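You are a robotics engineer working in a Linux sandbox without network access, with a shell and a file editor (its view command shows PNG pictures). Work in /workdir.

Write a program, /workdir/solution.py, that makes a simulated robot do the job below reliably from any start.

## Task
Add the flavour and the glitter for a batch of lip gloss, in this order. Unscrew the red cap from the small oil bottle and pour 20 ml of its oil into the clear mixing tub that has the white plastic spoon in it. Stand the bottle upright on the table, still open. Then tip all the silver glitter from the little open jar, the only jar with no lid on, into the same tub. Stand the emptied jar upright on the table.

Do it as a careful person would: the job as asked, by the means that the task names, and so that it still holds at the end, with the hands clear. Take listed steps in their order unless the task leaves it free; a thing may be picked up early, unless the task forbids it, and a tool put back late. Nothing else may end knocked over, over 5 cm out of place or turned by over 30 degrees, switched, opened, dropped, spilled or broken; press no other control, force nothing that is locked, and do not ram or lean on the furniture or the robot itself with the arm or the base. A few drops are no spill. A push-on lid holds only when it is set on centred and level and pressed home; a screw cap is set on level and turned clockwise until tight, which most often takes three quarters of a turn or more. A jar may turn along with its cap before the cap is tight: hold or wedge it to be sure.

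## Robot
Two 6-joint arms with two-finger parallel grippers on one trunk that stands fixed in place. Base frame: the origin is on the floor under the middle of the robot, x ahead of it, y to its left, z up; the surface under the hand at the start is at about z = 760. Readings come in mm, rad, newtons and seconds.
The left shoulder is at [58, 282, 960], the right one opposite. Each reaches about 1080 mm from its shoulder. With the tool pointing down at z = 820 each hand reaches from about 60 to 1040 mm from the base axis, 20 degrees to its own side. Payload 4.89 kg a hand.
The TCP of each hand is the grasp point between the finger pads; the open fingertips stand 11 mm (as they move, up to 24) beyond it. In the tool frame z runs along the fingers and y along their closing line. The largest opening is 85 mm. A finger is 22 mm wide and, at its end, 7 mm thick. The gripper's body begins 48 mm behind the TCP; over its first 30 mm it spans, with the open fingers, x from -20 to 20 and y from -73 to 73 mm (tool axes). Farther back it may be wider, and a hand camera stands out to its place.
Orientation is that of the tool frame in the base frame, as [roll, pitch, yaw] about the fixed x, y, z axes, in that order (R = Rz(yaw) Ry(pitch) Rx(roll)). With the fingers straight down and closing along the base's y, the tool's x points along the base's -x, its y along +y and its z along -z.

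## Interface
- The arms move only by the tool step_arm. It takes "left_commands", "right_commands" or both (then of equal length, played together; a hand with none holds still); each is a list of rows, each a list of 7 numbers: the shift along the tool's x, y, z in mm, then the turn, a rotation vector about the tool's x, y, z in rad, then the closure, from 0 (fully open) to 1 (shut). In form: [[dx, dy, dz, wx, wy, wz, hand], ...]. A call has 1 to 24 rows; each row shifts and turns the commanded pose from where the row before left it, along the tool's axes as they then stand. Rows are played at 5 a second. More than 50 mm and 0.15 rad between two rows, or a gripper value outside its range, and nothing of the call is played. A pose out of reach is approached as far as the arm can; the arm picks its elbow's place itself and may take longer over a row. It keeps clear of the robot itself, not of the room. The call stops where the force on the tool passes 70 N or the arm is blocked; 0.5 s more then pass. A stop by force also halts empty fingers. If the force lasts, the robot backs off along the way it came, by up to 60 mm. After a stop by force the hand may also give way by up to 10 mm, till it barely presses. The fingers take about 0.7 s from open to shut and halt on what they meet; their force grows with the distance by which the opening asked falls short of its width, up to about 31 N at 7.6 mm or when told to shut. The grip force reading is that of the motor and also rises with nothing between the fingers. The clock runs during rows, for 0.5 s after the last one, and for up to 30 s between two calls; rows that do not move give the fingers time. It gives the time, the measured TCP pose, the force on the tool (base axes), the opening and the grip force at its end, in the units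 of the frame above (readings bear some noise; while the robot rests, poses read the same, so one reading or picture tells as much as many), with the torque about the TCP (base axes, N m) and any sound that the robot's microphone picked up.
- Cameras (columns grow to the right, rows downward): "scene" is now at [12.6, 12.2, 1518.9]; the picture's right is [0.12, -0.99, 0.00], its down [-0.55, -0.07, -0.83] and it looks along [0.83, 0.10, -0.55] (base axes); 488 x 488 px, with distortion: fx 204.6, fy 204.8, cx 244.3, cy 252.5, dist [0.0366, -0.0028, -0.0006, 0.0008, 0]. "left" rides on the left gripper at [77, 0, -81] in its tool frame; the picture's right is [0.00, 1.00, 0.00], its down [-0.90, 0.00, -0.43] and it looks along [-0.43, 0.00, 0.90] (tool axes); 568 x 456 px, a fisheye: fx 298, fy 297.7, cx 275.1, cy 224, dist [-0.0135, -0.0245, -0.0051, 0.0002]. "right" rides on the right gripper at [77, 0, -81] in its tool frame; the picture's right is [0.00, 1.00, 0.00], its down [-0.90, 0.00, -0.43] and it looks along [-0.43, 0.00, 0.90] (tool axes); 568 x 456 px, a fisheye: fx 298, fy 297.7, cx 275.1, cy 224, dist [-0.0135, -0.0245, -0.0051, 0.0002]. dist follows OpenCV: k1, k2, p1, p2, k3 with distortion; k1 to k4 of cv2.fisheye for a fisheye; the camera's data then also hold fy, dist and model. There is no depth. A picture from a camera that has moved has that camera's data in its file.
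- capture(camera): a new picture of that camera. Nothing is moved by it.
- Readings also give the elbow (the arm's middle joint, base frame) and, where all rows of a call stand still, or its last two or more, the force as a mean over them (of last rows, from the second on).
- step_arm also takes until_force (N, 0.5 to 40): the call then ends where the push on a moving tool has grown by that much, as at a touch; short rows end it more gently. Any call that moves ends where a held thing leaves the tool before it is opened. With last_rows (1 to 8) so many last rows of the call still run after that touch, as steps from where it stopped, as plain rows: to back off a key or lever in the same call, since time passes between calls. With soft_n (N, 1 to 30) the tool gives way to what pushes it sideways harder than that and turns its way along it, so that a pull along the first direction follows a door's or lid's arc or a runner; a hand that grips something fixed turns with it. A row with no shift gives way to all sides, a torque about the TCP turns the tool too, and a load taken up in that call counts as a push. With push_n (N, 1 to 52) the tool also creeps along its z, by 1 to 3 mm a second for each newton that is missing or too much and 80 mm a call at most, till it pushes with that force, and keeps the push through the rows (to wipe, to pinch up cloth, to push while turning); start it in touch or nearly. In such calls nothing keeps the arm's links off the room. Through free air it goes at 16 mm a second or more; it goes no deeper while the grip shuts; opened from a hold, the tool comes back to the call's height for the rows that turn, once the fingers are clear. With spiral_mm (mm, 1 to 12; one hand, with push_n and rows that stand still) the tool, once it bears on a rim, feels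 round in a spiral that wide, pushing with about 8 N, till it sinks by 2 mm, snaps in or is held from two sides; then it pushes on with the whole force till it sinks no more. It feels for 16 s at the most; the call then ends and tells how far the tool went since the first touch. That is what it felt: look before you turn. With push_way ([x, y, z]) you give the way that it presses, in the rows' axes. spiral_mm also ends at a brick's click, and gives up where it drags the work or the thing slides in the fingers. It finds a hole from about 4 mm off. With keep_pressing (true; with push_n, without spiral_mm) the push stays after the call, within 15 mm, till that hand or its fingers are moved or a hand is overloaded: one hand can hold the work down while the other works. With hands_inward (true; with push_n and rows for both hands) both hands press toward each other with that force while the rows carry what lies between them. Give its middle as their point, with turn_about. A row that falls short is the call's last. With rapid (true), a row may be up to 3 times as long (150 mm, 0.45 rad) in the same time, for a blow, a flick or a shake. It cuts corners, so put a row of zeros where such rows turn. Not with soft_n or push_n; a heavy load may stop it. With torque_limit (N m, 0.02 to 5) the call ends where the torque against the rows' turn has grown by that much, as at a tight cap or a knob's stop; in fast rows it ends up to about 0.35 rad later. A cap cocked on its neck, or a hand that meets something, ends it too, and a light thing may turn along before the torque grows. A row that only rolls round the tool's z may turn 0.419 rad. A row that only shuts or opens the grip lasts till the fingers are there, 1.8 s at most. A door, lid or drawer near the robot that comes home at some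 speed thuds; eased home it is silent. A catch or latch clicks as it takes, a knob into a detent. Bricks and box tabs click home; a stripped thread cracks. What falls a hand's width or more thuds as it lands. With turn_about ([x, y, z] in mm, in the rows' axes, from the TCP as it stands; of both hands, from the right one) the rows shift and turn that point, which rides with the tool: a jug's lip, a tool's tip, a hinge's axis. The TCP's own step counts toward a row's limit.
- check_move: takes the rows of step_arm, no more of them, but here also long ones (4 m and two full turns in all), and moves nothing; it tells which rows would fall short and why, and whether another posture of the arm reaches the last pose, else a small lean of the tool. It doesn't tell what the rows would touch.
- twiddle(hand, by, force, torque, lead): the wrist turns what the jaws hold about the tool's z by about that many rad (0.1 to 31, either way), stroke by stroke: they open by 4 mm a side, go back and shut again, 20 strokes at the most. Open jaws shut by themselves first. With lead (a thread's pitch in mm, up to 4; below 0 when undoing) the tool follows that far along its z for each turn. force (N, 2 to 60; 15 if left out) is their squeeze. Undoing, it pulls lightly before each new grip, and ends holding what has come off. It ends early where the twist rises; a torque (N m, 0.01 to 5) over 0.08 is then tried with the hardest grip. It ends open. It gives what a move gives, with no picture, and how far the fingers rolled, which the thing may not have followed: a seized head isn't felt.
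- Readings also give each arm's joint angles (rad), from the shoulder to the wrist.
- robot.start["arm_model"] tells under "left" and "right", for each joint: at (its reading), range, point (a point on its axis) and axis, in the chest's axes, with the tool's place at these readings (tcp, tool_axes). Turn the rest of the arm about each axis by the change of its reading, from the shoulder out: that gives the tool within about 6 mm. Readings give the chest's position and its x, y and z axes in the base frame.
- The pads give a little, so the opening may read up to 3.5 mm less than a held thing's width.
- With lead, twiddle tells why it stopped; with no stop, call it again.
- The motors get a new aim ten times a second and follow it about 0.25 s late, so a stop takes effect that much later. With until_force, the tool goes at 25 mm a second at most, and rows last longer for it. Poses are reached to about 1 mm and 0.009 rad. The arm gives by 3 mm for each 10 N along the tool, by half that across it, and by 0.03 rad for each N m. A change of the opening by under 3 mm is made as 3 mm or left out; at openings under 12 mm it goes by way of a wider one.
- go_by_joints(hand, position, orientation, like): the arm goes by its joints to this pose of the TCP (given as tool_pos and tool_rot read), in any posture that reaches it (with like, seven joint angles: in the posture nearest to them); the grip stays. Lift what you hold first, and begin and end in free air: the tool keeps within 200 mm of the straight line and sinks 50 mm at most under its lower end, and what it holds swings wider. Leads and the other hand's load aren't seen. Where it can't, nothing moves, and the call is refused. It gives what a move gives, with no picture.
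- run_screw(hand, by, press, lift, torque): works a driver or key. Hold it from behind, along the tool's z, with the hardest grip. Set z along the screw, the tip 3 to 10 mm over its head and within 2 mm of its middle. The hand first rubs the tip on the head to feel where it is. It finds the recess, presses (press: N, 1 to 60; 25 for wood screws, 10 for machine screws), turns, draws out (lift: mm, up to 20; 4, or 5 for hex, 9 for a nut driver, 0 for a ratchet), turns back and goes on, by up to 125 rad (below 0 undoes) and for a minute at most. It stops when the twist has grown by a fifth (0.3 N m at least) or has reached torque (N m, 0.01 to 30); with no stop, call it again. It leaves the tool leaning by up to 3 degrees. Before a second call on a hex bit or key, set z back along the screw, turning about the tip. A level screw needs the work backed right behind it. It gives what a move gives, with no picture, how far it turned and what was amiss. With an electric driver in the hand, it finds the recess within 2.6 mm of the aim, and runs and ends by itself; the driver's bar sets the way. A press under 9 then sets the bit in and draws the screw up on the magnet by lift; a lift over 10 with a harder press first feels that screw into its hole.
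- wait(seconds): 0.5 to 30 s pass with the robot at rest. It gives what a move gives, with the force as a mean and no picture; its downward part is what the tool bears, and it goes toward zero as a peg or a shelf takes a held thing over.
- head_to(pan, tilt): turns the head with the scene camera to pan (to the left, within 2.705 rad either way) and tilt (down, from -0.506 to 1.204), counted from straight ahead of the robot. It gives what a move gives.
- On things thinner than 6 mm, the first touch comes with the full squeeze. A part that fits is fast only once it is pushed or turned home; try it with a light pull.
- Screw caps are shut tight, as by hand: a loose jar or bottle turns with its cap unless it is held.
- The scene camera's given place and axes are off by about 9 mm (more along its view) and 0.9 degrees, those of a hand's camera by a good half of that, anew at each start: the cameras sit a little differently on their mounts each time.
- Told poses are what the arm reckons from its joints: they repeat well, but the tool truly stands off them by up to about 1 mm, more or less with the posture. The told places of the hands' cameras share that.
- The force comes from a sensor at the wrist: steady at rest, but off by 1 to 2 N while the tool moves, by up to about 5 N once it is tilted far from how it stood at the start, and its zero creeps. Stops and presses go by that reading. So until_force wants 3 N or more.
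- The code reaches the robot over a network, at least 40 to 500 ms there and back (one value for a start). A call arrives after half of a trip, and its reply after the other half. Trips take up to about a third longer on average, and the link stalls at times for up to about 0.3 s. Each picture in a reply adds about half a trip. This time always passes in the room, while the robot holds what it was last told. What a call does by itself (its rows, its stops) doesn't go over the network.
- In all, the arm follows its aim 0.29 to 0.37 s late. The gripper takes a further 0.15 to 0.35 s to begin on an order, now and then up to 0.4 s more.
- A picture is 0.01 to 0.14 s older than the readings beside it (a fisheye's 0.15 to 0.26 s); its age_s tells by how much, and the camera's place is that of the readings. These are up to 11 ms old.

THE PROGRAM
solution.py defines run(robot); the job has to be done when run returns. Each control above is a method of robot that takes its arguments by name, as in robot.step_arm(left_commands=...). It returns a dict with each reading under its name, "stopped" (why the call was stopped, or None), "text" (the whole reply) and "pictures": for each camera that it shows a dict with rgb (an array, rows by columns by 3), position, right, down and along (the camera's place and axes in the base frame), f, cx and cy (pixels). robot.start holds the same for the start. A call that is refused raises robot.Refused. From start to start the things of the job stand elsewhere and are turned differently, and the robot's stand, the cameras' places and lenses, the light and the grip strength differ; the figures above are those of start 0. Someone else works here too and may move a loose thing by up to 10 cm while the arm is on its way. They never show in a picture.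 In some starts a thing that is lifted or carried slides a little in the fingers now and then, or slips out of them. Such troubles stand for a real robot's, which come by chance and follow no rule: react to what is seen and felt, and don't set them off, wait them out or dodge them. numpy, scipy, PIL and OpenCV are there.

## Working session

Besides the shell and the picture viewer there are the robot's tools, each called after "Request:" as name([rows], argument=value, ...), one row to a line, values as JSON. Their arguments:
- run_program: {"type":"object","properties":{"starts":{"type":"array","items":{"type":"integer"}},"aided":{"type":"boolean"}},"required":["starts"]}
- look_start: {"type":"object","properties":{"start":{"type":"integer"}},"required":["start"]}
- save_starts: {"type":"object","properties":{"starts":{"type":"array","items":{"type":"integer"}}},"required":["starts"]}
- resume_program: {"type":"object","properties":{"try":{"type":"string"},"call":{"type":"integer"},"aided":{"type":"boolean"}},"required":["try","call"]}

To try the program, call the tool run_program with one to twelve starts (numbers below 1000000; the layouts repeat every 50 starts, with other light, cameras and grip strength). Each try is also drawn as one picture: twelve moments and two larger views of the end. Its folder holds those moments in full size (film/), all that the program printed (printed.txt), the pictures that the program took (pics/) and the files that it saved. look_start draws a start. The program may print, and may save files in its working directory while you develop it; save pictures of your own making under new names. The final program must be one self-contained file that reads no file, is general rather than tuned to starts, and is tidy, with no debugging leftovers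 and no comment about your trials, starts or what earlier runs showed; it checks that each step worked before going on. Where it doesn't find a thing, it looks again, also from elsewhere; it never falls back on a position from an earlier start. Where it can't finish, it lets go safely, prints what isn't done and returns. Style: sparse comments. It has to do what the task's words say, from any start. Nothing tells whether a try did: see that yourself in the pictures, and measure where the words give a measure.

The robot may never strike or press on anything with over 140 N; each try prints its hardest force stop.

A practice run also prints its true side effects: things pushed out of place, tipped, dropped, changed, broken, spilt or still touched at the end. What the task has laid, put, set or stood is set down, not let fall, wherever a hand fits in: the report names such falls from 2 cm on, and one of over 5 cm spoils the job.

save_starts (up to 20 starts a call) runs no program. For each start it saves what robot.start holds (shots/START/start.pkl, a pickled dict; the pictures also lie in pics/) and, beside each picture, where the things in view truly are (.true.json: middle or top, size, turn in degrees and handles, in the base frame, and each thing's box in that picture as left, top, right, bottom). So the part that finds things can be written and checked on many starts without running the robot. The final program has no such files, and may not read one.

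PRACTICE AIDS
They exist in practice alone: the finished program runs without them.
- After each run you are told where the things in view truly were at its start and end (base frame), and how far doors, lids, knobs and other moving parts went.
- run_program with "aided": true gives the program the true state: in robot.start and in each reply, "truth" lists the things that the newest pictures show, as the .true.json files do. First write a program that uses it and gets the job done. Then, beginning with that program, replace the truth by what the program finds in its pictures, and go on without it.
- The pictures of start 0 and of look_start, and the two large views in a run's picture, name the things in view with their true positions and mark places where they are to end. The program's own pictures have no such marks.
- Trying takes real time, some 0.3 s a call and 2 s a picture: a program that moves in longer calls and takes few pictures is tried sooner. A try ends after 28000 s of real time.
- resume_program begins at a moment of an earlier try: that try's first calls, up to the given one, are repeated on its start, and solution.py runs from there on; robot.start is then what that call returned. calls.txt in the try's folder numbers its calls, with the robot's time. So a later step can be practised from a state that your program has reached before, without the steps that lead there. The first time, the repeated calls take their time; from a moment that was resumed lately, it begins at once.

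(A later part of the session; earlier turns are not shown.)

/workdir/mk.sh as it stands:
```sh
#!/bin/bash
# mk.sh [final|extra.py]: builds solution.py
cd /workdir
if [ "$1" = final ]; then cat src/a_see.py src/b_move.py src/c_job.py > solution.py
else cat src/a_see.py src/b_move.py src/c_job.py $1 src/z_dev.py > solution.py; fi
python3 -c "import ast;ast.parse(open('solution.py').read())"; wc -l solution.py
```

```bash
cd /workdir && cat src/a_see.py && ./mk.sh && ls runs | tail -30
```

```text
"""Pours 20 ml of oil, measured on the kitchen scale, and then the glitter into the mixing tub.

Lengths are in mm, named angles (azimuth, pitch, tilt) in degrees, rotation vectors in rad.
"""
from contextlib import suppress

import cv2
import numpy as np
from scipy.optimize import least_squares
from scipy.spatial.transform import Rotation

UP = np.array([0.0, 0.0, 1.0])
TABLE = 760.0
AREA = (440.0, 1160.0, -520.0, 720.0)

# Heights are counted from the thing's foot.
CAP_TOP, CAP_RADIUS, CAP_HEIGHT = 96.0, 12.3, 19.0
CAP_SHAPE = ((12.0, 0.0), (12.3, 13.2), (12.0, 18.6))
COLLAR_TOP, COLLAR_RADIUS, COLLAR_HEIGHT = 78.9, 12.2, 1.3
COLLAR_SHAPE = ((COLLAR_RADIUS, 0.0), (COLLAR_RADIUS, COLLAR_HEIGHT))
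BOTTLE_HEIGHT, BOTTLE_RADIUS = 93.0, 18.0
JAR_HEIGHT, JAR_RADIUS = 32.0, 21.0
JAR_RING_TOP, JAR_RING_RADIUS = 22.8, 20.6
JAR_RING_SHAPE = ((JAR_RING_RADIUS, 0.0), (JAR_RING_RADIUS, 2.2))
TUB_RIM, TUB_HALF_SIZE, SPOON_TOP = 70.0, (64.0, 70.0), 90.0
SCALE_TOP, DISPLAY_SIZE, DISPLAY_TO_MIDDLE = 18.0, (58.0, 23.5), 86.0

# The scale's digits, in cells of 1.5 mm.
DIGITS = """
...--... ....-... ...--... ....-... .....-.. ..----.. ..-++-.. .-+++++. ....-... ...-....
..+###-. ..+##+.. .-####+. .-####-. ....##+. .+#####. .+####-. -######- .-####+. .-####-.
.+#--##. .+#+#+.. .+#--##- .##--##. ...+##+. .##-.... -#+.-#+. .----##. .##--##- .+#--##-
.##..+#- .-.-#+.. .+-..+#- .+-..+#- ..-#+#+. .#+..... -#-..... ....-#-. .##..+#- .##..-#+
-#+..-#- ...-#+.. .....##- ....-#+. ..#+-#+. .##+#+-. +####+-. ....#+.. .+#+-##. .##..-#+
-#+..-#- ...-#+.. ....+#+. ...###.. .+#.-#+. .##++##- +##-+#+. ...+#-.. .-####-. .+#+-##+
-#+..-#- ...-#+.. ..-##+.. ...--##. -#-.-#+. .....+#+ +#-..##. ...##... .##--+#- .-+####+
-##..+#- ...-#+.. .-##-... .--..-#+ +######+ .....-#+ +#-..##. ..-#+... +#+..-#+ .....-#-
.+#-.##. ...-#+.. .+#+.--. -##..+#+ -+--+##- -##..+#- -##--#+. ..+#-... -##..+#+ .+#-.+#-
.-####+. .+#####+ -######+ .+#####. ....-#+. .+####+. .-####-. ..+#-... .+#####. .-####+.
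..-++-.. .-++---- .-----+- ..-++-.. .....+-. ..-++-.. ....-... ..-+.... ..-++-.. ..-++-..
"""


def turn(rotvec):
    return cv2.Rodrigues(np.asarray(rotvec, float))[0]


def rotvec_of(matrix):
    return Rotation.from_matrix(matrix).as_rotvec()


def unit(v):
    v = np.asarray(v, float)
    return v / np.maximum(np.linalg.norm(v, axis=-1, keepdims=True), 1e-9)


def heading(azimuth):
    a = np.radians(azimuth)
    return np.stack([np.cos(a), np.sin(a), 0 * a], -1)


def azimuth_of(v):
    return float(np.degrees(np.arctan2(v[1], v[0])))


def at_height(point, z):
    return np.array([point[0], point[1], z], float)


def level_distance(a, b):
    return float(np.hypot(a[0] - b[0], a[1] - b[1]))


# ---------------------------------------------------------------- seeing

class View:
    """A hand camera's picture; mount is the camera's shift and turn off its told place."""

    def __init__(self, picture, mount):
        self.picture = picture
        self.rgb = np.asarray(picture["rgb"], np.float32)
        told = np.column_stack([picture["right"], picture["down"], picture["along"]])
        self.position = np.asarray(picture["position"]) + told @ mount[:3]
        self.axes = told @ turn(mount[3:])
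        self.focal = np.array([picture["f"], picture["fy"]])
        self.centre = np.array([picture["cx"], picture["cy"]])
        self.lens = np.r_[np.asarray(picture["dist"])[3::-1], 1.0]

    def project(self, points):
        q = (points - self.position) @ self.axes
        side = np.maximum(np.hypot(q[..., 0], q[..., 1]), 1e-9)
        angle = np.minimum(np.arctan2(side, q[..., 2]), 1.3)
        reach = angle * np.polyval(self.lens, angle ** 2) / side
        return self.centre + self.focal * q[..., :2] * reach[..., None]

    def on_level(self, pixel, z):
        xy = (np.asarray(pixel) - self.centre) / self.focal
        angle = bent = max(np.hypot(*xy), 1e-9)
        for _ in range(12):
            angle = min(bent / np.polyval(self.lens, angle ** 2), 1.3)
        ray = self.axes @ np.r_[xy * np.sin(angle) / bent, np.cos(angle)]
        return self.position + ray * (z - self.position[2]) / min(ray[2], -1e-3)

    def to_level(self, point, z):
        """The point, moved along its line of sight to the height z."""
        ray = point - self.position
        return self.position + ray * (z - self.position[2]) / ray[2]

    def sample(self, points):
        return resample(self.rgb, self.project(points))

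    def redness(self):
        return self.rgb @ np.float32([1, -0.75, -0.55])

    def darkness(self):
        return -self.rgb[..., 0]

    def red_mask(self, ratio=2.1):
        r, g, b = cv2.split(cv2.GaussianBlur(self.rgb, (0, 0), 0.8))
        return ((r > ratio * g) & (r > 0.81 * ratio * b) & (r > 40)).astype(np.uint8)


def resample(image, pixels):
    return cv2.remap(image, pixels.astype(np.float32), None, cv2.INTER_CUBIC)


def level_grid(area, z, step):
    x, y = np.meshgrid(np.arange(area[0], area[1], step), np.arange(area[2], area[3], step), indexing="ij")
    return np.stack([x, y, np.full_like(x, z)], -1)


def around(point, reach):
    return point[0] - reach, point[0] + reach, point[1] - reach, point[1] + reach


def shifted(image, offset):
    """The image's values at the given (row, column) offset from each pixel."""
    matrix = np.float32([[1, 0, -offset[1]], [0, 1, -offset[0]]])
    return cv2.warpAffine(image, matrix, image.shape[::-1], borderMode=cv2.BORDER_REPLICATE)


def peaks(score, least, count, apart):
    score = score.copy()
    for _ in range(count):
        i, j = np.unravel_index(np.argmax(score), score.shape)
        if score[i, j] < least:
            return
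        yield i, j, float(score[i, j])
        cv2.circle(score, (int(j), int(i)), apart, -1.0, -1)


def fit_round(view, image, top, shape, axis=UP, hinge=None, search=3.0):
    """Fits the outline of a stack of circles (radius, depth under the top) to where the image falls off outward.

    Gives the middle of its top, its axis (free to turn about hinge) and the share of the outline found.
    """
    image = cv2.GaussianBlur(image, (0, 0), 0.7)
    first = unit(np.cross(axis, [0.3, 0.9, 0.1]))
    angles = np.linspace(0, 2 * np.pi, 64, endpoint=False)[:, None]
    outward = np.cos(angles) * first + np.sin(angles) * np.cross(axis, first)
    circles = np.array([radius * outward - depth * axis for radius, depth in shape])
    across = np.cross(np.cross(axis, outward), top + circles[0] - view.position)
    across *= np.sign((across * outward).sum(1))[:, None]
    outline = circles[(circles * across).sum(2).argmax(0), np.arange(len(outward))]
    hinge, tilt_slack = (first, 1e-4) if hinge is None else (hinge, 0.3)
    prior = np.diag(1 / np.array([15.0, 15.0, 15.0, tilt_slack]) ** 2)

    def pixels(x, extra=0.0):
        return view.project(top + x[:3] + (outline + extra) @ turn(hinge * x[3]).T)

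    x = np.zeros(4)
    px_per_mm = view.focal[0] / np.linalg.norm(top - view.position)
    for reach in (max(3.0, search * px_per_mm), max(2.5, 0.4 * search * px_per_mm), 2.0, 2.0):
        base = pixels(x)
        normal = unit(pixels(x, 0.1 * np.cross(axis, outward)) - base)[:, ::-1] * [1, -1]
        normal *= np.sign((normal * (pixels(x, 0.1 * outward) - base)).sum(1))[:, None]
        steps = np.arange(-reach - 0.5, reach + 0.6, 0.125)
        profile = resample(image, base[:, None] + steps[None, :, None] * normal[:, None])
        fall = profile[:, :-8] - profile[:, 8:]
        offset, strength = steps[4:-4][fall.argmax(1)], fall.max(1)
        strength = np.clip(strength / max(np.percentile(strength, 70), 1.5), 0, 1)
        slope = np.stack([((pixels(x + d) - base) * normal).sum(1) / 1e-3 for d in 1e-3 * np.eye(4)], 1)
        change = np.zeros(4)
        for scale in np.geomspace(reach, 0.5, 8):
            weight = strength / (1 + ((offset - slope @ change) / scale) ** 2) ** 2
            weighted = slope.T * weight
            change = np.linalg.solve(weighted @ slope + prior, weighted @ offset - prior @ x)
        x = x + change
    found = (np.abs(offset - slope @ change) < 0.9) & (strength > 0.3)
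    return top + x[:3], turn(hinge * x[3]) @ axis, float(found.mean())


def find_cap(view, near=None):
    """The middle of the red cap's top and a score, or None."""
    mask = cv2.morphologyEx(view.red_mask(), cv2.MORPH_OPEN, np.ones((3, 3), np.uint8))
    _, _, stats, middles = cv2.connectedComponentsWithStats(mask)
    best, best_share = None, 0.6
    for area, middle in zip(stats[1:, cv2.CC_STAT_AREA], middles[1:]):
        guess = view.on_level(middle, TABLE + CAP_TOP - CAP_HEIGHT / 2)
        ray = guess - view.position
        steep = abs(unit(ray)[2])
        face = np.pi * CAP_RADIUS ** 2 * steep + 2 * CAP_RADIUS * CAP_HEIGHT * np.sqrt(1 - steep ** 2)
        size = area / face * (np.linalg.norm(ray) / view.focal[0]) ** 2
        if not (0.5 < size < 1.7 and AREA[0] < guess[0] < AREA[1] and AREA[2] < guess[1] < AREA[3]):
            continue
        if near is not None and level_distance(guess, near) > 160:
            continue
        top, _, share = fit_round(view, view.redness(), at_height(guess, TABLE + CAP_TOP), CAP_SHAPE)
        if share > best_share and abs(top[2] - TABLE - CAP_TOP) < 12 + 0.06 * np.linalg.norm(ray):
            best, best_share = (top, share), share
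    return best


def find_collar(view, foot):
    """The middle of the red collar of the open bottle that stands near this foot, or None."""
    guess = foot + COLLAR_TOP * UP
    px_per_mm = view.focal[0] / np.linalg.norm(guess - view.position)
    best, best_share = None, 0.6
    for mask in (view.red_mask(), view.red_mask(1.7)):
        for left, top, width, height, _ in cv2.connectedComponentsWithStats(mask)[2][1:]:
            edge = view.on_level([left + (width - 1) / 2, top + height - 0.5], guess[2] - COLLAR_HEIGHT)
            if not 12 < width / px_per_mm < 55 or level_distance(edge, guess) > 150:
                continue
            start = edge + COLLAR_RADIUS * unit(at_height(edge - view.position, 0)) + COLLAR_HEIGHT * UP
            centre, _, share = fit_round(view, view.redness(), start, COLLAR_SHAPE)
            hollow = view.sample(centre[None, None])[0, 0]
            if share > best_share and hollow[0] < 2.1 * hollow[1] and abs(centre[2] - guess[2]) < 15:
                best, best_share = centre, share
    return best


def fit_held(view, image, top, shape, axis, tool_axes, slide, hinge=None):
    """Like fit_round, for a ring that may have slid that far between the fingers; None where it isn't clear."""
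    fits = [fit_round(view, image, top + tool_axes @ [x, 0, z], shape, axis, hinge)
            for x in np.arange(6, -slide, -6) for z in (0, -6, 6)]
    top, axis, share = max(fits, key=lambda fit: fit[2])
    return (top, axis) if share > 0.5 else None


def find_jar(view, area=AREA, least=0.35, full=True):
    """The open jar's foot and a score, or None: a dark ring, speckled inside while it is full."""
    step = 1.5
    grid = level_grid(area, TABLE + JAR_RING_TOP, step)
    rgb = view.sample(grid)
    light = cv2.GaussianBlur(rgb[..., 0], (0, 0), 0.6) + 12
    score = np.zeros_like(light)
    for way in heading(np.arange(0, 360, 15.0))[:, :2] / step:
        ring = np.minimum(shifted(light, way * (JAR_RING_RADIUS - 2)), shifted(light, way * JAR_RING_RADIUS))
        outside = shifted(light, way * (JAR_RING_RADIUS + 4.5))
        score += np.clip((outside - ring) / (outside + ring) / 0.1, -0.5, 1) / 24
    best = None
    for i, j, value in peaks(cv2.GaussianBlur(score, (0, 0), 0.7), 0.5, 8, 12):
        distance = np.linalg.norm(grid - grid[i, j], axis=-1)
        inside, outside = light[distance < 13], np.median(light[(distance > 24) & (distance < 34)])
        near = rgb[distance < 30]
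        if np.mean(near[:, 0] > 2.1 * near[:, 1] + 15) > 0.03:
            continue
        if np.percentile(inside, 90) < 0.4 * outside or (full and inside.std() < 0.05 * outside):
            continue
        away = unit(at_height(grid[i, j] - view.position, 0))
        top, _, share = max((fit_round(view, view.darkness(), grid[i, j] + offset * away, JAR_RING_SHAPE)
                             for offset in (0, -2, 2)), key=lambda fit: fit[2])
        if value * share > least:
            least = value * share
            best = at_height(view.to_level(top, TABLE + JAR_RING_TOP), TABLE), least
    return best


def spoon_share(view, middle):
    """How much of a 120 mm line near the middle is a narrow bright streak, for the best such line."""
    shares = []
    for azimuth in np.arange(0, 180, 4.0):
        blue = cv2.GaussianBlur(view.sample(patch(middle, azimuth, 65, 61, 2.0))[..., 2], (0, 0), 0.6) + 12
        line, side = blue[:, 5:-5], np.maximum(blue[:, :-10], blue[:, 10:])
        shares.append(np.clip((line - side) / (line + side) / 0.12, 0, 1).mean(0).max())
    return max(shares)


def find_tub(view, area=AREA):
    """The middle of the rim of the clear tub that has the white spoon in it, or None."""
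    step = 2.0
    grid = level_grid(area, TABLE + TUB_RIM, step)
    blue = cv2.GaussianBlur(view.sample(grid)[..., 2], (0, 0), 0.7) + 12
    yaws = np.arange(0, 180, 15.0)
    scores = np.zeros((len(yaws), *blue.shape), np.float32)
    for azimuth in np.arange(0, 360, 10.0):
        way = heading(azimuth)[:2] / step
        sides = (shifted(blue, 3 * way) + shifted(blue, 8 * way) + shifted(blue, -6 * way)) / 3
        beyond = shifted(blue, 7 * way)
        ridge = np.clip(np.minimum(blue - sides, blue - beyond) / (blue + sides) / 0.04, -0.5, 1) / 36
        for score, yaw in zip(scores, yaws):
            radius = (np.abs(heading(azimuth - yaw)[:2] / TUB_HALF_SIZE) ** 2.7).sum() ** (-1 / 2.7)
            score += shifted(ridge, way * radius)
    for i, j, _ in peaks(scores.max(0), 0.38, 8, 25):
        if spoon_share(view, grid[i, j]) > 0.72:
            return grid[i, j].copy()
    return None


def find_display(view, area=AREA, step=1.5):
    """The middle of the scale's display and the azimuth from it to the platform, or None."""
    grid = level_grid(area, TABLE + SCALE_TOP, step)
    rgb = cv2.GaussianBlur(view.sample(grid), (0, 0), 0.7)
    green = rgb[..., 1]
    kernel = np.ones((int(34 / step), int(34 / step)), np.uint8)
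    dark, bright = cv2.morphologyEx(green, cv2.MORPH_OPEN, kernel), cv2.dilate(green, kernel[::3, ::3])
    mask = (green > 1.5 * dark + 12) & (green > (dark + bright) / 2)
    contours, _ = cv2.findContours(mask.astype(np.uint8), cv2.RETR_LIST, cv2.CHAIN_APPROX_SIMPLE)
    for contour in contours:
        (j, i), sides, angle = cv2.minAreaRect(contour)
        size = (np.array(sorted(sides, reverse=True)) + 1) * step
        if np.abs(size - DISPLAY_SIZE).max() > 8 or cv2.contourArea(cv2.convexHull(contour)) < 0.8 * np.prod(sides):
            continue
        middle = grid[0, 0] + step * np.array([i, j, 0])
        azimuth = (-angle + (90 if sides[0] >= sides[1] else 0)) % 180 - 90
        face = np.percentile(view.sample(patch(middle, azimuth, 25, 9, 2.0)), 70, axis=(0, 1))
        platform = view.sample(patch(middle + 45 * heading(azimuth), azimuth, 65, 25, 4.0))[..., 1]
        if np.percentile(platform, 60) < 0.6 * face[1] and face[0] + face[2] < 1.94 * face[1]:
            return middle, azimuth
    return None


def patch(middle, azimuth, half_width, half_height, step):
    """Level points laid out as a picture whose top lies toward the azimuth."""
    across, down = np.meshgrid(np.arange(-half_width, half_width, step) + step / 2,
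                               np.arange(-half_height, half_height, step) + step / 2)
    return middle + across[..., None] * heading(azimuth - 90) - down[..., None] * heading(azimuth)


def read_grams(view, middle, azimuth):
    """The two-digit number on the display, or None where it isn't clear."""
    cells = np.array([[[".-+#".index(mark) for mark in cell] for cell in line.split()]
                      for line in DIGITS.strip().splitlines()], np.float32)
    shapes = [cv2.resize(np.pad(cells[:, digit], ((1, 1), (0, 0))), None, fx=3, fy=3) for digit in range(10)]
    number = 0
    for across in (-15.5, -4.0):
        place = middle + across * heading(azimuth - 90) + 2.3 * heading(azimuth)
        green = view.sample(patch(place, azimuth, 8, 12, 0.5))[..., 1]
        ink = cv2.GaussianBlur(np.percentile(green, 85) - green, (0, 0), 0.8)
        scores = np.array([cv2.matchTemplate(ink[3:-3], shape[3:-3], cv2.TM_CCOEFF_NORMED).max() for shape in shapes])
        second, best = np.sort(scores)[-2:]
        if best < 0.7 or best - second < 0.03:
            return None
        number = 10 * number + int(scores.argmax())
    return number


def glitter_share(view, foot, axis):
    """How much of the jar's floor, seen through its mouth, is covered by dark flakes."""
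    mouth = foot + JAR_RING_TOP * axis
    floor = view.to_level(foot + 4 * axis, mouth[2])
    grid = level_grid(around(mouth, 15), mouth[2], 0.5)
    red = view.sample(grid)[..., 0]
    closed = cv2.morphologyEx(red, cv2.MORPH_CLOSE, np.ones((15, 15), np.uint8))
    seen = (np.linalg.norm(grid - mouth, axis=-1) < 13) & (np.linalg.norm(grid - floor, axis=-1) < 14)
    return float(np.mean((red < 0.5 * closed)[seen]))


def bare_spots(views, margin=42.0, step=6.0):
    """Places with nothing but the table's wood around them."""
    grid = level_grid(AREA, TABLE, step)
    bare = np.zeros(grid.shape[:2], bool)
    for view in views:
        rgb = view.sample(grid).clip(0) + 4
        red, hue = rgb[..., 0], rgb[..., 1:] / rgb[..., :1]
        warm = (hue[..., 0] > 0.7) & (hue[..., 1] < 0.85 * hue[..., 0])
        if warm.any():
            wood = warm & (red >= np.percentile(red[warm], 70))
            like_wood = np.all(np.abs(hue - np.median(hue[wood], 0)) < [0.05, 0.08], -1)
            bare |= like_wood & (red > 0.6 * np.median(red[wood]))
    room = cv2.distanceTransform(np.pad(bare, 1).astype(np.uint8), cv2.DIST_L2, 5)[1:-1, 1:-1] * step
    return grid[room > margin]


def agreed(finds):
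    """Of (place, score) pairs from several pictures, the place that is best backed; None if there is none."""
    finds = [find for find in finds if find is not None]
    backing = [sum(score ** 4 for other, score in finds if level_distance(other, place) < 35) for place, _ in finds]
    return finds[int(np.argmax(backing))][0] if finds else None


def solve_mount(sightings):
    """The camera's mount and the cap's top from (picture, cap in the camera's axes) pairs, and the worst miss."""
    def misses(mount, top, edge_bias):
        for picture, local in sightings:
            view = View(picture, mount)
            miss = (top - view.position) @ view.axes - local
            distance, along = np.linalg.norm(local), unit(local)
            mm_per_px = distance ** 2 / (view.focal[0] * CAP_RADIUS)
            yield from (miss - along * (miss @ along)) / (0.4 + 0.001 * distance)
            yield (miss @ along - edge_bias * mm_per_px) / (0.4 + 0.1 * mm_per_px)

    def residuals(x):
        return np.r_[list(misses(x[:6], x[6:9], x[9])), x[:3] / 5, x[3:6] / 0.006, (x[8] - TABLE - CAP_TOP) / 0.7,
                     x[9] / 0.2]

    last = View(sightings[-1][0], np.zeros(6))
    x = least_squares(residuals, np.r_[np.zeros(6), last.position + last.axes @ sightings[-1][1], 0],
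                      x_scale=[1, 1, 1, 0.003, 0.003, 0.003, 1, 1, 1, 0.1]).x
    return x[:6], x[6:9], float(np.abs(list(misses(x[:6], x[6:9], x[9]))).max())
1214 solution.py
022_start415
022_start516
022_start617
022_start718
022_start819
022_start920
023_start1060
023_start1161
023_start150
023_start251
023_start352
023_start453
023_start516
023_start554
023_start655
023_start756
023_start858
023_start959
024_start1262
024_start1374
024_start1475
024_start1576
024_start1677
024_start1778
024_start1879
024_start1972
024_start2058
024_start2156
024_start352
024_start655
```

Request:
run_program(starts=[352,1879,1262,718,314,920,655,251,2203,2309,2417,2526], aided=false)

```text
start 352: the program ran to its end; ended at 328 s after 198 calls; force stops 0; side effects: none; picture: runs/025_start352/film.png
truly, at the start (base frame, mm): cherry oil bottle middle [640.0, 288.0, 806.0], turned -58.0 degrees; mixing tub middle [860.0, 50.0, 799.0], turned -76.0 degrees; work table top [875.0, 0.0, 760.0], turned -90.0 degrees; glitter jar middle [691.0, -179.0, 776.0], turned -131.0 degrees; lid middle [640.0, 288.0, 849.0], turned -58.0 degrees; kitchen scale tare button middle [774.0, 405.0, 779.0], slid to -0.0 (shut 0.0, open 2.0); lid middle [600.0, -300.0, 764.0], turned -90.0 degrees; kitchen scale middle [860.0, 460.0, 769.0], turned -90.0 degrees
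truly, at the end (base frame, mm): cherry oil bottle middle [669.0, 253.0, 806.0], turned -68.0 degrees; mixing tub middle [860.0, 50.0, 799.0], turned -76.0 degrees; work table top [875.0, 0.0, 760.0], turned -90.0 degrees; glitter jar middle [670.0, -135.0, 776.0], turned -127.0 degrees; lid middle [600.0, -300.0, 764.0], turned -90.0 degrees; kitchen scale tare button middle [774.0, 405.0, 779.0], slid to -0.0 (shut 0.0, open 2.0); pigment pouch middle [808.0, -488.0, 763.0], turned -93.0 degrees; pigment pouch middle [811.0, -381.0, 763.0], turned -86.0 degrees; kitchen scale middle [860.0, 460.0, 769.0], turned -90.0 degrees; purple pouch zip middle [850.0, -490.0, 763.0], turned to -0.0 degrees (shut 0.0, open 70.0); red pouch zip middle [852.0, -378.0, 763.0], turned to -0.0 degrees (shut 0.0, open 70.0); mini spatula middle [780.0, -657.0, 763.0], turned -95.0 degrees; lid middle [890.0, 660.0, 849.0], turned -81.0 degrees
truly, parts that move: kitchen scale tare button slides from 0 (shut) to 2 (open) mm: -0 at the start, -0 to -0 on the way, -0 at the end; blue pouch zip turns from 0 (shut) to 70 (open) degrees: -0 at the start, -0 to -0 on the way, -0 at the end; red pouch zip turns from 0 (shut) to 70 (open) degrees: -0 at the start, -0 to -0 on the way, -0 at the end; purple pouch zip turns from 0 (shut) to 70 (open) degrees: -0 at the start, -0 to -0 on the way, -0 at the end; alcohol spray trigger turns from 0 (shut) to 20 (open) degrees: -0 at the start, -0 to -0 on the way, -0 at the end; filler lever turns from 0 (shut) to 50 (open) degrees: -0 at the start, -0 to -0 on the way, -0 at the end; oil pump slides from 0 (shut) to 13 (open) mm: -0 at the start, -0 to -0 on the way, -0 at the end
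Oil poured: 19 g by the scale, about 21 ml.
Done.
t 327.7 weights 50 31 tilt 93.3

start 1879: the program ran to its end; ended at 296 s after 198 calls; force stops 0; side effects: none; picture: runs/025_start1879/film.png
truly, at the start (base frame, mm): cherry oil bottle middle [706.0, 93.0, 806.0], turned -45.0 degrees; mixing tub middle [860.0, 50.0, 799.0], turned -76.0 degrees; work table top [875.0, 0.0, 760.0], turned -90.0 degrees; glitter jar middle [630.0, -39.0, 776.0], turned -67.0 degrees; lid middle [706.0, 93.0, 849.0], turned -45.0 degrees
truly, at the end (base frame, mm): cherry oil bottle middle [652.0, 278.0, 806.0], turned -41.0 degrees; mixing tub middle [860.0, 50.0, 799.0], turned -76.0 degrees; work table top [875.0, 0.0, 760.0], turned -90.0 degrees; glitter jar middle [636.0, -96.0, 776.0], turned -73.0 degrees; lid middle [600.0, -300.0, 764.0], turned -90.0 degrees; kitchen scale tare button middle [774.0, 405.0, 779.0], slid to -0.0 (shut 0.0, open 2.0); pigment pouch middle [808.0, -488.0, 763.0], turned -93.0 degrees; pigment pouch middle [811.0, -381.0, 763.0], turned -86.0 degrees; kitchen scale middle [860.0, 460.0, 769.0], turned -90.0 degrees; purple pouch zip middle [850.0, -490.0, 763.0], turned to -0.0 degrees (shut 0.0, open 70.0); red pouch zip middle [852.0, -378.0, 763.0], turned to -0.0 degrees (shut 0.0, open 70.0); mini spatula middle [780.0, -657.0, 763.0], turned -95.0 degrees; lid middle [561.0, 91.0, 767.0], turned -15.0 degrees
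truly, parts that move: kitchen scale tare button slides from 0 (shut) to 2 (open) mm: -0 at the start, -0 to -0 on the way, -0 at the end; blue pouch zip turns from 0 (shut) to 70 (open) degrees: -0 at the start, -0 to -0 on the way, -0 at the end; purple pouch zip turns from 0 (shut) to 70 (open) degrees: -0 at the start, -0 to -0 on the way, -0 at the end; red pouch zip turns from 0 (shut) to 70 (open) degrees: -0 at the start, -0 to -0 on the way, -0 at the end; alcohol spray trigger turns from 0 (shut) to 20 (open) degrees: -0 at the start, -0 to -0 on the way, -0 at the end; filler lever turns from 0 (shut) to 50 (open) degrees: -0 at the start, -0 to -0 on the way, -0 at the end; oil pump slides from 0 (shut) to 13 (open) mm: -0 at the start, -0 to -0 on the way, -0 at the end
Oil poured: 19 g by the scale, about 21 ml.
Done.
t 296.4 weights 50 31 tilt 93.3

start 1262: the program ran to its end; ended at 277 s after 186 calls; force stops 0; side effects: none; picture: runs/025_start1262/film.png
truly, at the start (base frame, mm): cherry oil bottle middle [620.0, 178.0, 806.0], turned 115.0 degrees; mixing tub middle [860.0, 0.0, 799.0], turned -76.0 degrees; work table top [875.0, -50.0, 760.0], turned -90.0 degrees; glitter jar middle [677.0, -193.0, 776.0], turned -126.0 degrees; lid middle [620.0, 178.0, 849.0], turned 115.0 degrees; lid middle [600.0, -350.0, 764.0], turned -90.0 degrees
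truly, at the end (base frame, mm): cherry oil bottle middle [651.0, 278.0, 806.0], turned 114.0 degrees; mixing tub middle [860.0, 0.0, 799.0], turned -76.0 degrees; work table top [875.0, -50.0, 760.0], turned -90.0 degrees; glitter jar middle [663.0, -140.0, 776.0], turned -121.0 degrees; lid middle [600.0, -350.0, 764.0], turned -90.0 degrees; kitchen scale tare button middle [774.0, 355.0, 779.0], slid to -0.0 (shut 0.0, open 2.0); pigment pouch middle [811.0, -431.0, 763.0], turned -86.0 degrees; pigment pouch middle [808.0, -538.0, 763.0], turned -93.0 degrees; lid middle [780.0, 650.0, 791.0], turned -87.0 degrees; red pouch zip middle [852.0, -428.0, 763.0], turned to -0.0 degrees (shut 0.0, open 70.0); kitchen scale middle [860.0, 410.0, 769.0], turned -90.0 degrees; purple pouch zip middle [850.0, -540.0, 763.0], turned to -0.0 degrees (shut 0.0, open 70.0); lid middle [890.0, 610.0, 849.0], turned -81.0 degrees
truly, parts that move: kitchen scale tare button slides from 0 (shut) to 2 (open) mm: -0 at the start, -0 to -0 on the way, -0 at the end; blue pouch zip turns from 0 (shut) to 70 (open) degrees: -0 at the start, -0 to -0 on the way, -0 at the end; red pouch zip turns from 0 (shut) to 70 (open) degrees: -0 at the start, -0 to -0 on the way, -0 at the end; purple pouch zip turns from 0 (shut) to 70 (open) degrees: -0 at the start, -0 to -0 on the way, -0 at the end; alcohol spray trigger turns from 0 (shut) to 20 (open) degrees: -0 at the start, -0 to -0 on the way, -0 at the end; oil pump slides from 0 (shut) to 13 (open) mm: -0 at the start, -0 to -0 on the way, -0 at the end
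Oil poured: 18 g by the scale, about 20 ml.
Done.
t 277.1 weights 51 33 tilt 92.61290322580646

start 718: the program ran to its end; ended at 282 s after 186 calls; force stops 0; side effects: none; picture: runs/025_start718/film.png
truly, at the start (base frame, mm): cherry oil bottle middle [825.0, 327.0, 806.0], turned -86.0 degrees; mixing tub middle [910.0, 50.0, 799.0], turned -76.0 degrees; work table top [925.0, 0.0, 760.0], turned -90.0 degrees; glitter jar middle [641.0, 37.0, 776.0], turned 171.0 degrees; lid middle [650.0, -300.0, 764.0], turned -90.0 degrees
truly, at the end (base frame, mm): cherry oil bottle middle [651.0, 278.0, 806.0], turned -91.0 degrees; mixing tub middle [910.0, 50.0, 799.0], turned -76.0 degrees; work table top [925.0, 0.0, 760.0], turned -90.0 degrees; glitter jar middle [584.0, 26.0, 776.0], turned 173.0 degrees; lid middle [650.0, -300.0, 764.0], turned -90.0 degrees; kitchen scale tare button middle [824.0, 405.0, 779.0], slid to -0.0 (shut 0.0, open 2.0); pigment pouch middle [858.0, -488.0, 763.0], turned -93.0 degrees; pigment pouch middle [861.0, -381.0, 763.0], turned -86.0 degrees; kitchen scale middle [910.0, 460.0, 769.0], turned -90.0 degrees; purple pouch zip middle [900.0, -490.0, 763.0], turned to -0.0 degrees (shut 0.0, open 70.0); red pouch zip middle [902.0, -378.0, 763.0], turned to -0.0 degrees (shut 0.0, open 70.0)
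truly, parts that move: kitchen scale tare button slides from 0 (shut) to 2 (open) mm: -0 at the start, -0 to -0 on the way, -0 at the end; blue pouch zip turns from 0 (shut) to 70 (open) degrees: -0 at the start, -0 to -0 on the way, -0 at the end; purple pouch zip turns from 0 (shut) to 70 (open) degrees: -0 at the start, -0 to -0 on the way, -0 at the end; red pouch zip turns from 0 (shut) to 70 (open) degrees: -0 at the start, -0 to -0 on the way, -0 at the end; alcohol spray trigger turns from 0 (shut) to 20 (open) degrees: -0 at the start, -0 to -0 on the way, -0 at the end; oil pump slides from 0 (shut) to 13 (open) mm: -0 at the start, -0 to -0 on the way, -0 at the end
Oil poured: 18 g by the scale, about 20 ml.
Done.
t 282.2 weights 50 32 tilt 93.3

start 314: the program ran to its end; ended at 303 s after 196 calls; force stops 0; side effects: none; picture: runs/025_start314/film.png
truly, at the start (base frame, mm): cherry oil bottle middle [648.0, -18.0, 806.0], turned 179.0 degrees; mixing tub middle [860.0, 0.0, 799.0], turned -76.0 degrees; work table top [875.0, -50.0, 760.0], turned -90.0 degrees; glitter jar middle [570.0, 52.0, 776.0], turned 145.0 degrees; lid middle [648.0, -18.0, 849.0], turned 179.0 degrees; kitchen scale tare button middle [774.0, 355.0, 779.0], slid to -0.0 (shut 0.0, open 2.0); lid middle [600.0, -350.0, 764.0], turned -90.0 degrees; kitchen scale middle [860.0, 410.0, 769.0], turned -90.0 degrees; plastic spoon middle [863.0, 31.0, 805.0], turned -137.0 degrees
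truly, at the end (base frame, mm): cherry oil bottle middle [651.0, 277.0, 806.0], turned 170.0 degrees; mixing tub middle [860.0, 0.0, 799.0], turned -76.0 degrees; work table top [875.0, -50.0, 760.0], turned -90.0 degrees; glitter jar middle [549.0, 99.0, 776.0], turned 147.0 degrees; lid middle [600.0, -350.0, 764.0], turned -90.0 degrees; kitchen scale tare button middle [774.0, 355.0, 779.0], slid to -0.0 (shut 0.0, open 2.0); pigment pouch middle [811.0, -431.0, 763.0], turned -86.0 degrees; pigment pouch middle [808.0, -538.0, 763.0], turned -93.0 degrees; lid middle [780.0, 650.0, 791.0], turned -87.0 degrees; kitchen scale middle [860.0, 410.0, 769.0], turned -90.0 degrees; red pouch zip middle [853.0, -428.0, 763.0], turned to -0.0 degrees (shut 0.0, open 70.0); purple pouch zip middle [850.0, -540.0, 763.0], turned to -0.0 degrees (shut 0.0, open 70.0); lid middle [890.0, 610.0, 849.0], turned -81.0 degrees
truly, parts that move: kitchen scale tare button slides from 0 (shut) to 2 (open) mm: -0 at the start, -0 to -0 on the way, -0 at the end; blue pouch zip turns from 0 (shut) to 70 (open) degrees: -0 at the start, -0 to -0 on the way, -0 at the end; red pouch zip turns from 0 (shut) to 70 (open) degrees: -0 at the start, -0 to -0 on the way, -0 at the end; purple pouch zip turns from 0 (shut) to 70 (open) degrees: -0 at the start, -0 to -0 on the way, -0 at the end; alcohol spray trigger turns from 0 (shut) to 20 (open) degrees: -0 at the start, -0 to -0 on the way, -0 at the end; oil pump slides from 0 (shut) to 13 (open) mm: -0 at the start, -0 to -0 on the way, -0 at the end
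Oil poured: 18 g by the scale, about 20 ml.
Done.
t 303.3 weights 51 33 tilt 92.61290322580646

start 920: the program ran to its end; ended at 282 s after 172 calls; force stops 0; side effects: none; picture: runs/025_start920/film.png
truly, at the start (base frame, mm): cherry oil bottle middle [728.0, 376.0, 806.0], turned 12.0 degrees; mixing tub middle [910.0, 0.0, 799.0], turned -76.0 degrees; work table top [925.0, -50.0, 760.0], turned -90.0 degrees; glitter jar middle [733.0, -51.0, 776.0], turned -165.0 degrees; lid middle [728.0, 376.0, 849.0], turned 12.0 degrees
truly, at the end (base frame, mm): cherry oil bottle middle [653.0, 278.0, 806.0], turned -3.0 degrees; mixing tub middle [910.0, 0.0, 799.0], turned -76.0 degrees; work table top [925.0, -50.0, 760.0], turned -90.0 degrees; glitter jar middle [718.0, -108.0, 776.0], turned -170.0 degrees; lid middle [650.0, -350.0, 764.0], turned -90.0 degrees; kitchen scale tare button middle [824.0, 355.0, 779.0], slid to -0.0 (shut 0.0, open 2.0); pigment pouch middle [861.0, -431.0, 763.0], turned -86.0 degrees; pigment pouch middle [858.0, -538.0, 763.0], turned -93.0 degrees; kitchen scale middle [910.0, 410.0, 769.0], turned -90.0 degrees; red pouch zip middle [903.0, -428.0, 763.0], turned to -0.0 degrees (shut 0.0, open 70.0)
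truly, parts that move: kitchen scale tare button slides from 0 (shut) to 2 (open) mm: -0 at the start, -0 to -0 on the way, -0 at the end; blue pouch zip turns from 0 (shut) to 70 (open) degrees: -0 at the start, -0 to -0 on the way, -0 at the end; red pouch zip turns from 0 (shut) to 70 (open) degrees: -0 at the start, -0 to -0 on the way, -0 at the end; purple pouch zip turns from 0 (shut) to 70 (open) degrees: -0 at the start, -0 to -0 on the way, -0 at the end; alcohol spray trigger turns from 0 (shut) to 20 (open) degrees: -0 at the start, -0 to -0 on the way, -0 at the end; oil pump slides from 0 (shut) to 13 (open) mm: -0 at the start, -0 to -0 on the way, -0 at the end
Oil poured: 18 g by the scale, about 20 ml.
Done.
t 282.3 weights 49 31 tilt 94.05

start 655: the program ran to its end; ended at 302 s after 196 calls; force stops 0; side effects: none; picture: runs/025_start655/film.png
truly, at the start (base frame, mm): cherry oil bottle middle [514.0, 336.0, 806.0], turned 21.0 degrees; mixing tub middle [860.0, 0.0, 799.0], turned -76.0 degrees; work table top [875.0, -50.0, 760.0], turned -90.0 degrees; glitter jar middle [517.0, -116.0, 776.0], turned -144.0 degrees; lid middle [514.0, 336.0, 849.0], turned 21.0 degrees
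truly, at the end (base frame, mm): cherry oil bottle middle [652.0, 278.0, 806.0], turned -30.0 degrees; mixing tub middle [860.0, 0.0, 799.0], turned -76.0 degrees; work table top [875.0, -50.0, 760.0], turned -90.0 degrees; glitter jar middle [519.0, -52.0, 776.0], turned -140.0 degrees; lid middle [600.0, -350.0, 764.0], turned -90.0 degrees; kitchen scale tare button middle [774.0, 355.0, 779.0], slid to -0.0 (shut 0.0, open 2.0); pigment pouch middle [811.0, -431.0, 763.0], turned -86.0 degrees; pigment pouch middle [808.0, -538.0, 763.0], turned -93.0 degrees; lid middle [780.0, 650.0, 791.0], turned -87.0 degrees; red pouch zip middle [853.0, -428.0, 763.0], turned to -0.0 degrees (shut 0.0, open 70.0); kitchen scale middle [860.0, 410.0, 769.0], turned -90.0 degrees; purple pouch zip middle [850.0, -540.0, 763.0], turned to -0.0 degrees (shut 0.0, open 70.0); lid middle [890.0, 610.0, 849.0], turned -81.0 degrees
truly, parts that move: kitchen scale tare button slides from 0 (shut) to 2 (open) mm: -0 at the start, -0 to -0 on the way, -0 at the end; blue pouch zip turns from 0 (shut) to 70 (open) degrees: -0 at the start, -0 to -0 on the way, -0 at the end; red pouch zip turns from 0 (shut) to 70 (open) degrees: -0 at the start, -0 to -0 on the way, -0 at the end; purple pouch zip turns from 0 (shut) to 70 (open) degrees: -0 at the start, -0 to -0 on the way, -0 at the end; alcohol spray trigger turns from 0 (shut) to 20 (open) degrees: -0 at the start, -0 to -0 on the way, -0 at the end; oil pump slides from 0 (shut) to 13 (open) mm: -0 at the start, -0 to -0 on the way, -0 at the end
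Oil poured: 19 g by the scale, about 21 ml.
Done.
t 301.5 weights 51 32 tilt 92.61290322580646

start 251: the program ran to its end; ended at 323 s after 172 calls; force stops 0; side effects: none; picture: runs/025_start251/film.png
truly, at the start (base frame, mm): cherry oil bottle middle [753.0, -6.0, 806.0], turned 82.0 degrees; mixing tub middle [910.0, 50.0, 799.0], turned -76.0 degrees; work table top [925.0, 0.0, 760.0], turned -90.0 degrees; glitter jar middle [677.0, -68.0, 776.0], turned 121.0 degrees; lid middle [650.0, -300.0, 764.0], turned -90.0 degrees; pigment pouch middle [861.0, -381.0, 763.0], turned -86.0 degrees; lid middle [753.0, -6.0, 849.0], turned 82.0 degrees; red pouch zip middle [902.0, -378.0, 763.0], turned to -0.0 degrees (shut 0.0, open 70.0); pigment pouch middle [858.0, -488.0, 763.0], turned -93.0 degrees
truly, at the end (base frame, mm): cherry oil bottle middle [651.0, 279.0, 806.0], turned 88.0 degrees; mixing tub middle [910.0, 50.0, 799.0], turned -76.0 degrees; work table top [925.0, 0.0, 760.0], turned -90.0 degrees; glitter jar middle [730.0, -57.0, 776.0], turned 121.0 degrees; lid middle [650.0, -300.0, 764.0], turned -90.0 degrees; kitchen scale tare button middle [824.0, 405.0, 779.0], slid to -0.0 (shut 0.0, open 2.0); pigment pouch middle [858.0, -488.0, 763.0], turned -93.0 degrees; pigment pouch middle [861.0, -381.0, 763.0], turned -86.0 degrees; purple pouch zip middle [900.0, -490.0, 763.0], turned to -0.0 degrees (shut 0.0, open 70.0); kitchen scale middle [910.0, 460.0, 769.0], turned -90.0 degrees; red pouch zip middle [902.0, -378.0, 763.0], turned to -0.0 degrees (shut 0.0, open 70.0)
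truly, parts that move: red pouch zip turns from 0 (shut) to 70 (open) degrees: -0 at the start, -0 to -0 on the way, -0 at the end; kitchen scale tare button slides from 0 (shut) to 2 (open) mm: -0 at the start, -0 to -0 on the way, -0 at the end; blue pouch zip turns from 0 (shut) to 70 (open) degrees: -0 at the start, -0 to -0 on the way, -0 at the end; alcohol spray trigger turns from 0 (shut) to 20 (open) degrees: -0 at the start, -0 to -0 on the way, -0 at the end; purple pouch zip turns from 0 (shut) to 70 (open) degrees: -0 at the start, -0 to -0 on the way, -0 at the end; oil pump slides from 0 (shut) to 13 (open) mm: -0 at the start, -0 to -0 on the way, -0 at the end
Oil poured: 19 g by the scale, about 21 ml.
Done.
t 322.6 weights 50 31 tilt 93.3

start 2203: the program ran to its end; ended at 279 s after 172 calls; force stops 0; side effects: none; picture: runs/025_start2203/film.png
truly, at the start (base frame, mm): cherry oil bottle middle [767.0, 382.0, 806.0], turned 177.0 degrees; mixing tub middle [910.0, 50.0, 799.0], turned -76.0 degrees; work table top [925.0, 0.0, 760.0], turned -90.0 degrees; glitter jar middle [667.0, -9.0, 776.0], turned 123.0 degrees; lid middle [767.0, 382.0, 849.0], turned 177.0 degrees
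truly, at the end (base frame, mm): cherry oil bottle middle [654.0, 277.0, 806.0], turned 152.0 degrees; mixing tub middle [910.0, 50.0, 799.0], turned -76.0 degrees; work table top [925.0, 0.0, 760.0], turned -90.0 degrees; glitter jar middle [617.0, -40.0, 776.0], turned 123.0 degrees; lid middle [650.0, -300.0, 764.0], turned -90.0 degrees; kitchen scale tare button middle [824.0, 405.0, 779.0], slid to -0.0 (shut 0.0, open 2.0); pigment pouch middle [858.0, -488.0, 763.0], turned -93.0 degrees; pigment pouch middle [861.0, -381.0, 763.0], turned -86.0 degrees; lid middle [565.0, 93.0, 767.0], turned -178.0 degrees; kitchen scale middle [910.0, 460.0, 769.0], turned -90.0 degrees; purple pouch zip middle [900.0, -490.0, 763.0], turned to -0.0 degrees (shut 0.0, open 70.0)
truly, parts that move: kitchen scale tare button slides from 0 (shut) to 2 (open) mm: -0 at the start, -0 to -0 on the way, -0 at the end; blue pouch zip turns from 0 (shut) to 70 (open) degrees: -0 at the start, -0 to -0 on the way, -0 at the end; purple pouch zip turns from 0 (shut) to 70 (open) degrees: -0 at the start, -0 to -0 on the way, -0 at the end; red pouch zip turns from 0 (shut) to 70 (open) degrees: -0 at the start, -0 to -0 on the way, -0 at the end; alcohol spray trigger turns from 0 (shut) to 20 (open) degrees: -0 at the start, -0 to -0 on the way, -0 at the end; oil pump slides from 0 (shut) to 13 (open) mm: -0 at the start, -0 to -0 on the way, -0 at the end
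Oil poured: 19 g by the scale, about 21 ml.
Done.
t 278.7 weights 50 31 tilt 93.3

start 2309: the program ran to its end; ended at 315 s after 173 calls; force stops 0; side effects: none; picture: runs/025_start2309/film.png
truly, at the start (base frame, mm): cherry oil bottle middle [530.0, -65.0, 806.0], turned -82.0 degrees; mixing tub middle [860.0, 0.0, 799.0], turned -76.0 degrees; work table top [875.0, -50.0, 760.0], turned -90.0 degrees; glitter jar middle [602.0, -241.0, 776.0], turned -119.0 degrees; lid middle [530.0, -65.0, 849.0], turned -82.0 degrees; lid middle [600.0, -350.0, 764.0], turned -90.0 degrees; pigment pouch middle [839.0, -140.0, 768.0], turned -42.0 degrees; pigment pouch middle [811.0, -431.0, 763.0], turned -86.0 degrees
truly, at the end (base frame, mm): cherry oil bottle middle [651.0, 278.0, 806.0], turned -63.0 degrees; mixing tub middle [860.0, 0.0, 799.0], turned -76.0 degrees; work table top [875.0, -50.0, 760.0], turned -90.0 degrees; glitter jar middle [660.0, -224.0, 776.0], turned -123.0 degrees; lid middle [600.0, -350.0, 764.0], turned -90.0 degrees; kitchen scale tare button middle [774.0, 355.0, 779.0], slid to -0.0 (shut 0.0, open 2.0); pigment pouch middle [811.0, -431.0, 763.0], turned -86.0 degrees; pigment pouch middle [808.0, -538.0, 763.0], turned -93.0 degrees; lid middle [780.0, 650.0, 791.0], turned -87.0 degrees; red pouch zip middle [852.0, -428.0, 763.0], turned to -0.0 degrees (shut 0.0, open 70.0); kitchen scale middle [860.0, 410.0, 769.0], turned -90.0 degrees; purple pouch zip middle [850.0, -540.0, 763.0], turned to -0.0 degrees (shut 0.0, open 70.0); lid middle [890.0, 610.0, 849.0], turned -81.0 degrees
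truly, parts that move: kitchen scale tare button slides from 0 (shut) to 2 (open) mm: -0 at the start, -0 to -0 on the way, -0 at the end; blue pouch zip turns from 0 (shut) to 70 (open) degrees: -0 at the start, -0 to -0 on the way, -0 at the end; red pouch zip turns from 0 (shut) to 70 (open) degrees: -0 at the start, -0 to -0 on the way, -0 at the end; purple pouch zip turns from 0 (shut) to 70 (open) degrees: -0 at the start, -0 to -0 on the way, -0 at the end; alcohol spray trigger turns from 0 (shut) to 20 (open) degrees: -0 at the start, -0 to -0 on the way, -0 at the end; oil pump slides from 0 (shut) to 13 (open) mm: -0 at the start, -0 to -0 on the way, -0 at the end
Oil poured: 19 g by the scale, about 21 ml.
Done.
t 315.0 weights 52 33 tilt 91.96774193548387

start 2417: the program ran to its end; ended at 274 s after 172 calls; force stops 0; side effects: none; picture: runs/025_start2417/film.png
truly, at the start (base frame, mm): cherry oil bottle middle [648.0, 45.0, 806.0], turned -161.0 degrees; mixing tub middle [910.0, 0.0, 799.0], turned -76.0 degrees; work table top [925.0, -50.0, 760.0], turned -90.0 degrees; glitter jar middle [717.0, -108.0, 776.0], turned 29.0 degrees; lid middle [648.0, 45.0, 849.0], turned -161.0 degrees; kitchen scale tare button middle [824.0, 355.0, 779.0], slid to -0.0 (shut 0.0, open 2.0); lid middle [650.0, -350.0, 764.0], turned -90.0 degrees
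truly, at the end (base frame, mm): cherry oil bottle middle [651.0, 278.0, 806.0], turned -152.0 degrees; mixing tub middle [910.0, 0.0, 799.0], turned -76.0 degrees; work table top [925.0, -50.0, 760.0], turned -90.0 degrees; glitter jar middle [669.0, -124.0, 776.0], turned 29.0 degrees; lid middle [650.0, -350.0, 764.0], turned -90.0 degrees; kitchen scale tare button middle [824.0, 355.0, 779.0], slid to -0.0 (shut 0.0, open 2.0); pigment pouch middle [861.0, -431.0, 763.0], turned -86.0 degrees; pigment pouch middle [858.0, -538.0, 763.0], turned -93.0 degrees; lid middle [830.0, 650.0, 791.0], turned -87.0 degrees; glitter jar middle [830.0, 650.0, 776.0], turned -87.0 degrees; red pouch zip middle [902.0, -428.0, 763.0], turned to -0.0 degrees (shut 0.0, open 70.0); kitchen scale middle [910.0, 410.0, 769.0], turned -90.0 degrees
truly, parts that move: kitchen scale tare button slides from 0 (shut) to 2 (open) mm: -0 at the start, -0 to -0 on the way, -0 at the end; blue pouch zip turns from 0 (shut) to 70 (open) degrees: -0 at the start, -0 to -0 on the way, -0 at the end; red pouch zip turns from 0 (shut) to 70 (open) degrees: -0 at the start, -0 to -0 on the way, -0 at the end; purple pouch zip turns from 0 (shut) to 70 (open) degrees: -0 at the start, -0 to -0 on the way, -0 at the end; alcohol spray trigger turns from 0 (shut) to 20 (open) degrees: -0 at the start, -0 to -0 on the way, -0 at the end; oil pump slides from 0 (shut) to 13 (open) mm: -0 at the start, -0 to -0 on the way, -0 at the end
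Oil poured: 19 g by the scale, about 21 ml.
Done.
t 274.2 weights 52 33 tilt 91.96774193548387

start 2526: the program ran to its end; ended at 349 s after 172 calls; force stops 0; side effects: none; picture: runs/025_start2526/film.png
truly, at the start (base frame, mm): cherry oil bottle middle [727.0, 300.0, 806.0], turned 88.0 degrees; mixing tub middle [910.0, 0.0, 799.0], turned -76.0 degrees; work table top [925.0, -50.0, 760.0], turned -90.0 degrees; glitter jar middle [708.0, -44.0, 776.0], turned 132.0 degrees; lid middle [727.0, 300.0, 849.0], turned 88.0 degrees; kitchen scale tare button middle [824.0, 355.0, 779.0], slid to -0.0 (shut 0.0, open 2.0); lid middle [650.0, -350.0, 764.0], turned -90.0 degrees
truly, at the end (base frame, mm): cherry oil bottle middle [650.0, 278.0, 806.0], turned 88.0 degrees; mixing tub middle [910.0, 0.0, 799.0], turned -76.0 degrees; work table top [925.0, -50.0, 760.0], turned -90.0 degrees; glitter jar middle [658.0, -63.0, 776.0], turned 131.0 degrees; lid middle [650.0, -350.0, 764.0], turned -90.0 degrees; kitchen scale tare button middle [824.0, 355.0, 779.0], slid to -0.0 (shut 0.0, open 2.0); pigment pouch middle [861.0, -431.0, 763.0], turned -86.0 degrees; pigment pouch middle [858.0, -538.0, 763.0], turned -93.0 degrees; red pouch zip middle [903.0, -428.0, 763.0], turned to -0.0 degrees (shut 0.0, open 70.0); kitchen scale middle [910.0, 410.0, 769.0], turned -90.0 degrees
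truly, parts that move: kitchen scale tare button slides from 0 (shut) to 2 (open) mm: -0 at the start, -0 to -0 on the way, -0 at the end; blue pouch zip turns from 0 (shut) to 70 (open) degrees: -0 at the start, -0 to -0 on the way, -0 at the end; red pouch zip turns from 0 (shut) to 70 (open) degrees: -0 at the start, -0 to -0 on the way, -0 at the end; purple pouch zip turns from 0 (shut) to 70 (open) degrees: -0 at the start, -0 to -0 on the way, -0 at the end; alcohol spray trigger turns from 0 (shut) to 20 (open) degrees: -0 at the start, -0 to -0 on the way, -0 at the end; oil pump slides from 0 (shut) to 13 (open) mm: -0 at the start, -0 to -0 on the way, -0 at the end
Oil poured: 19 g by the scale, about 21 ml.
Done.
t 348.9 weights 51 32 tilt 92.61290322580646
```

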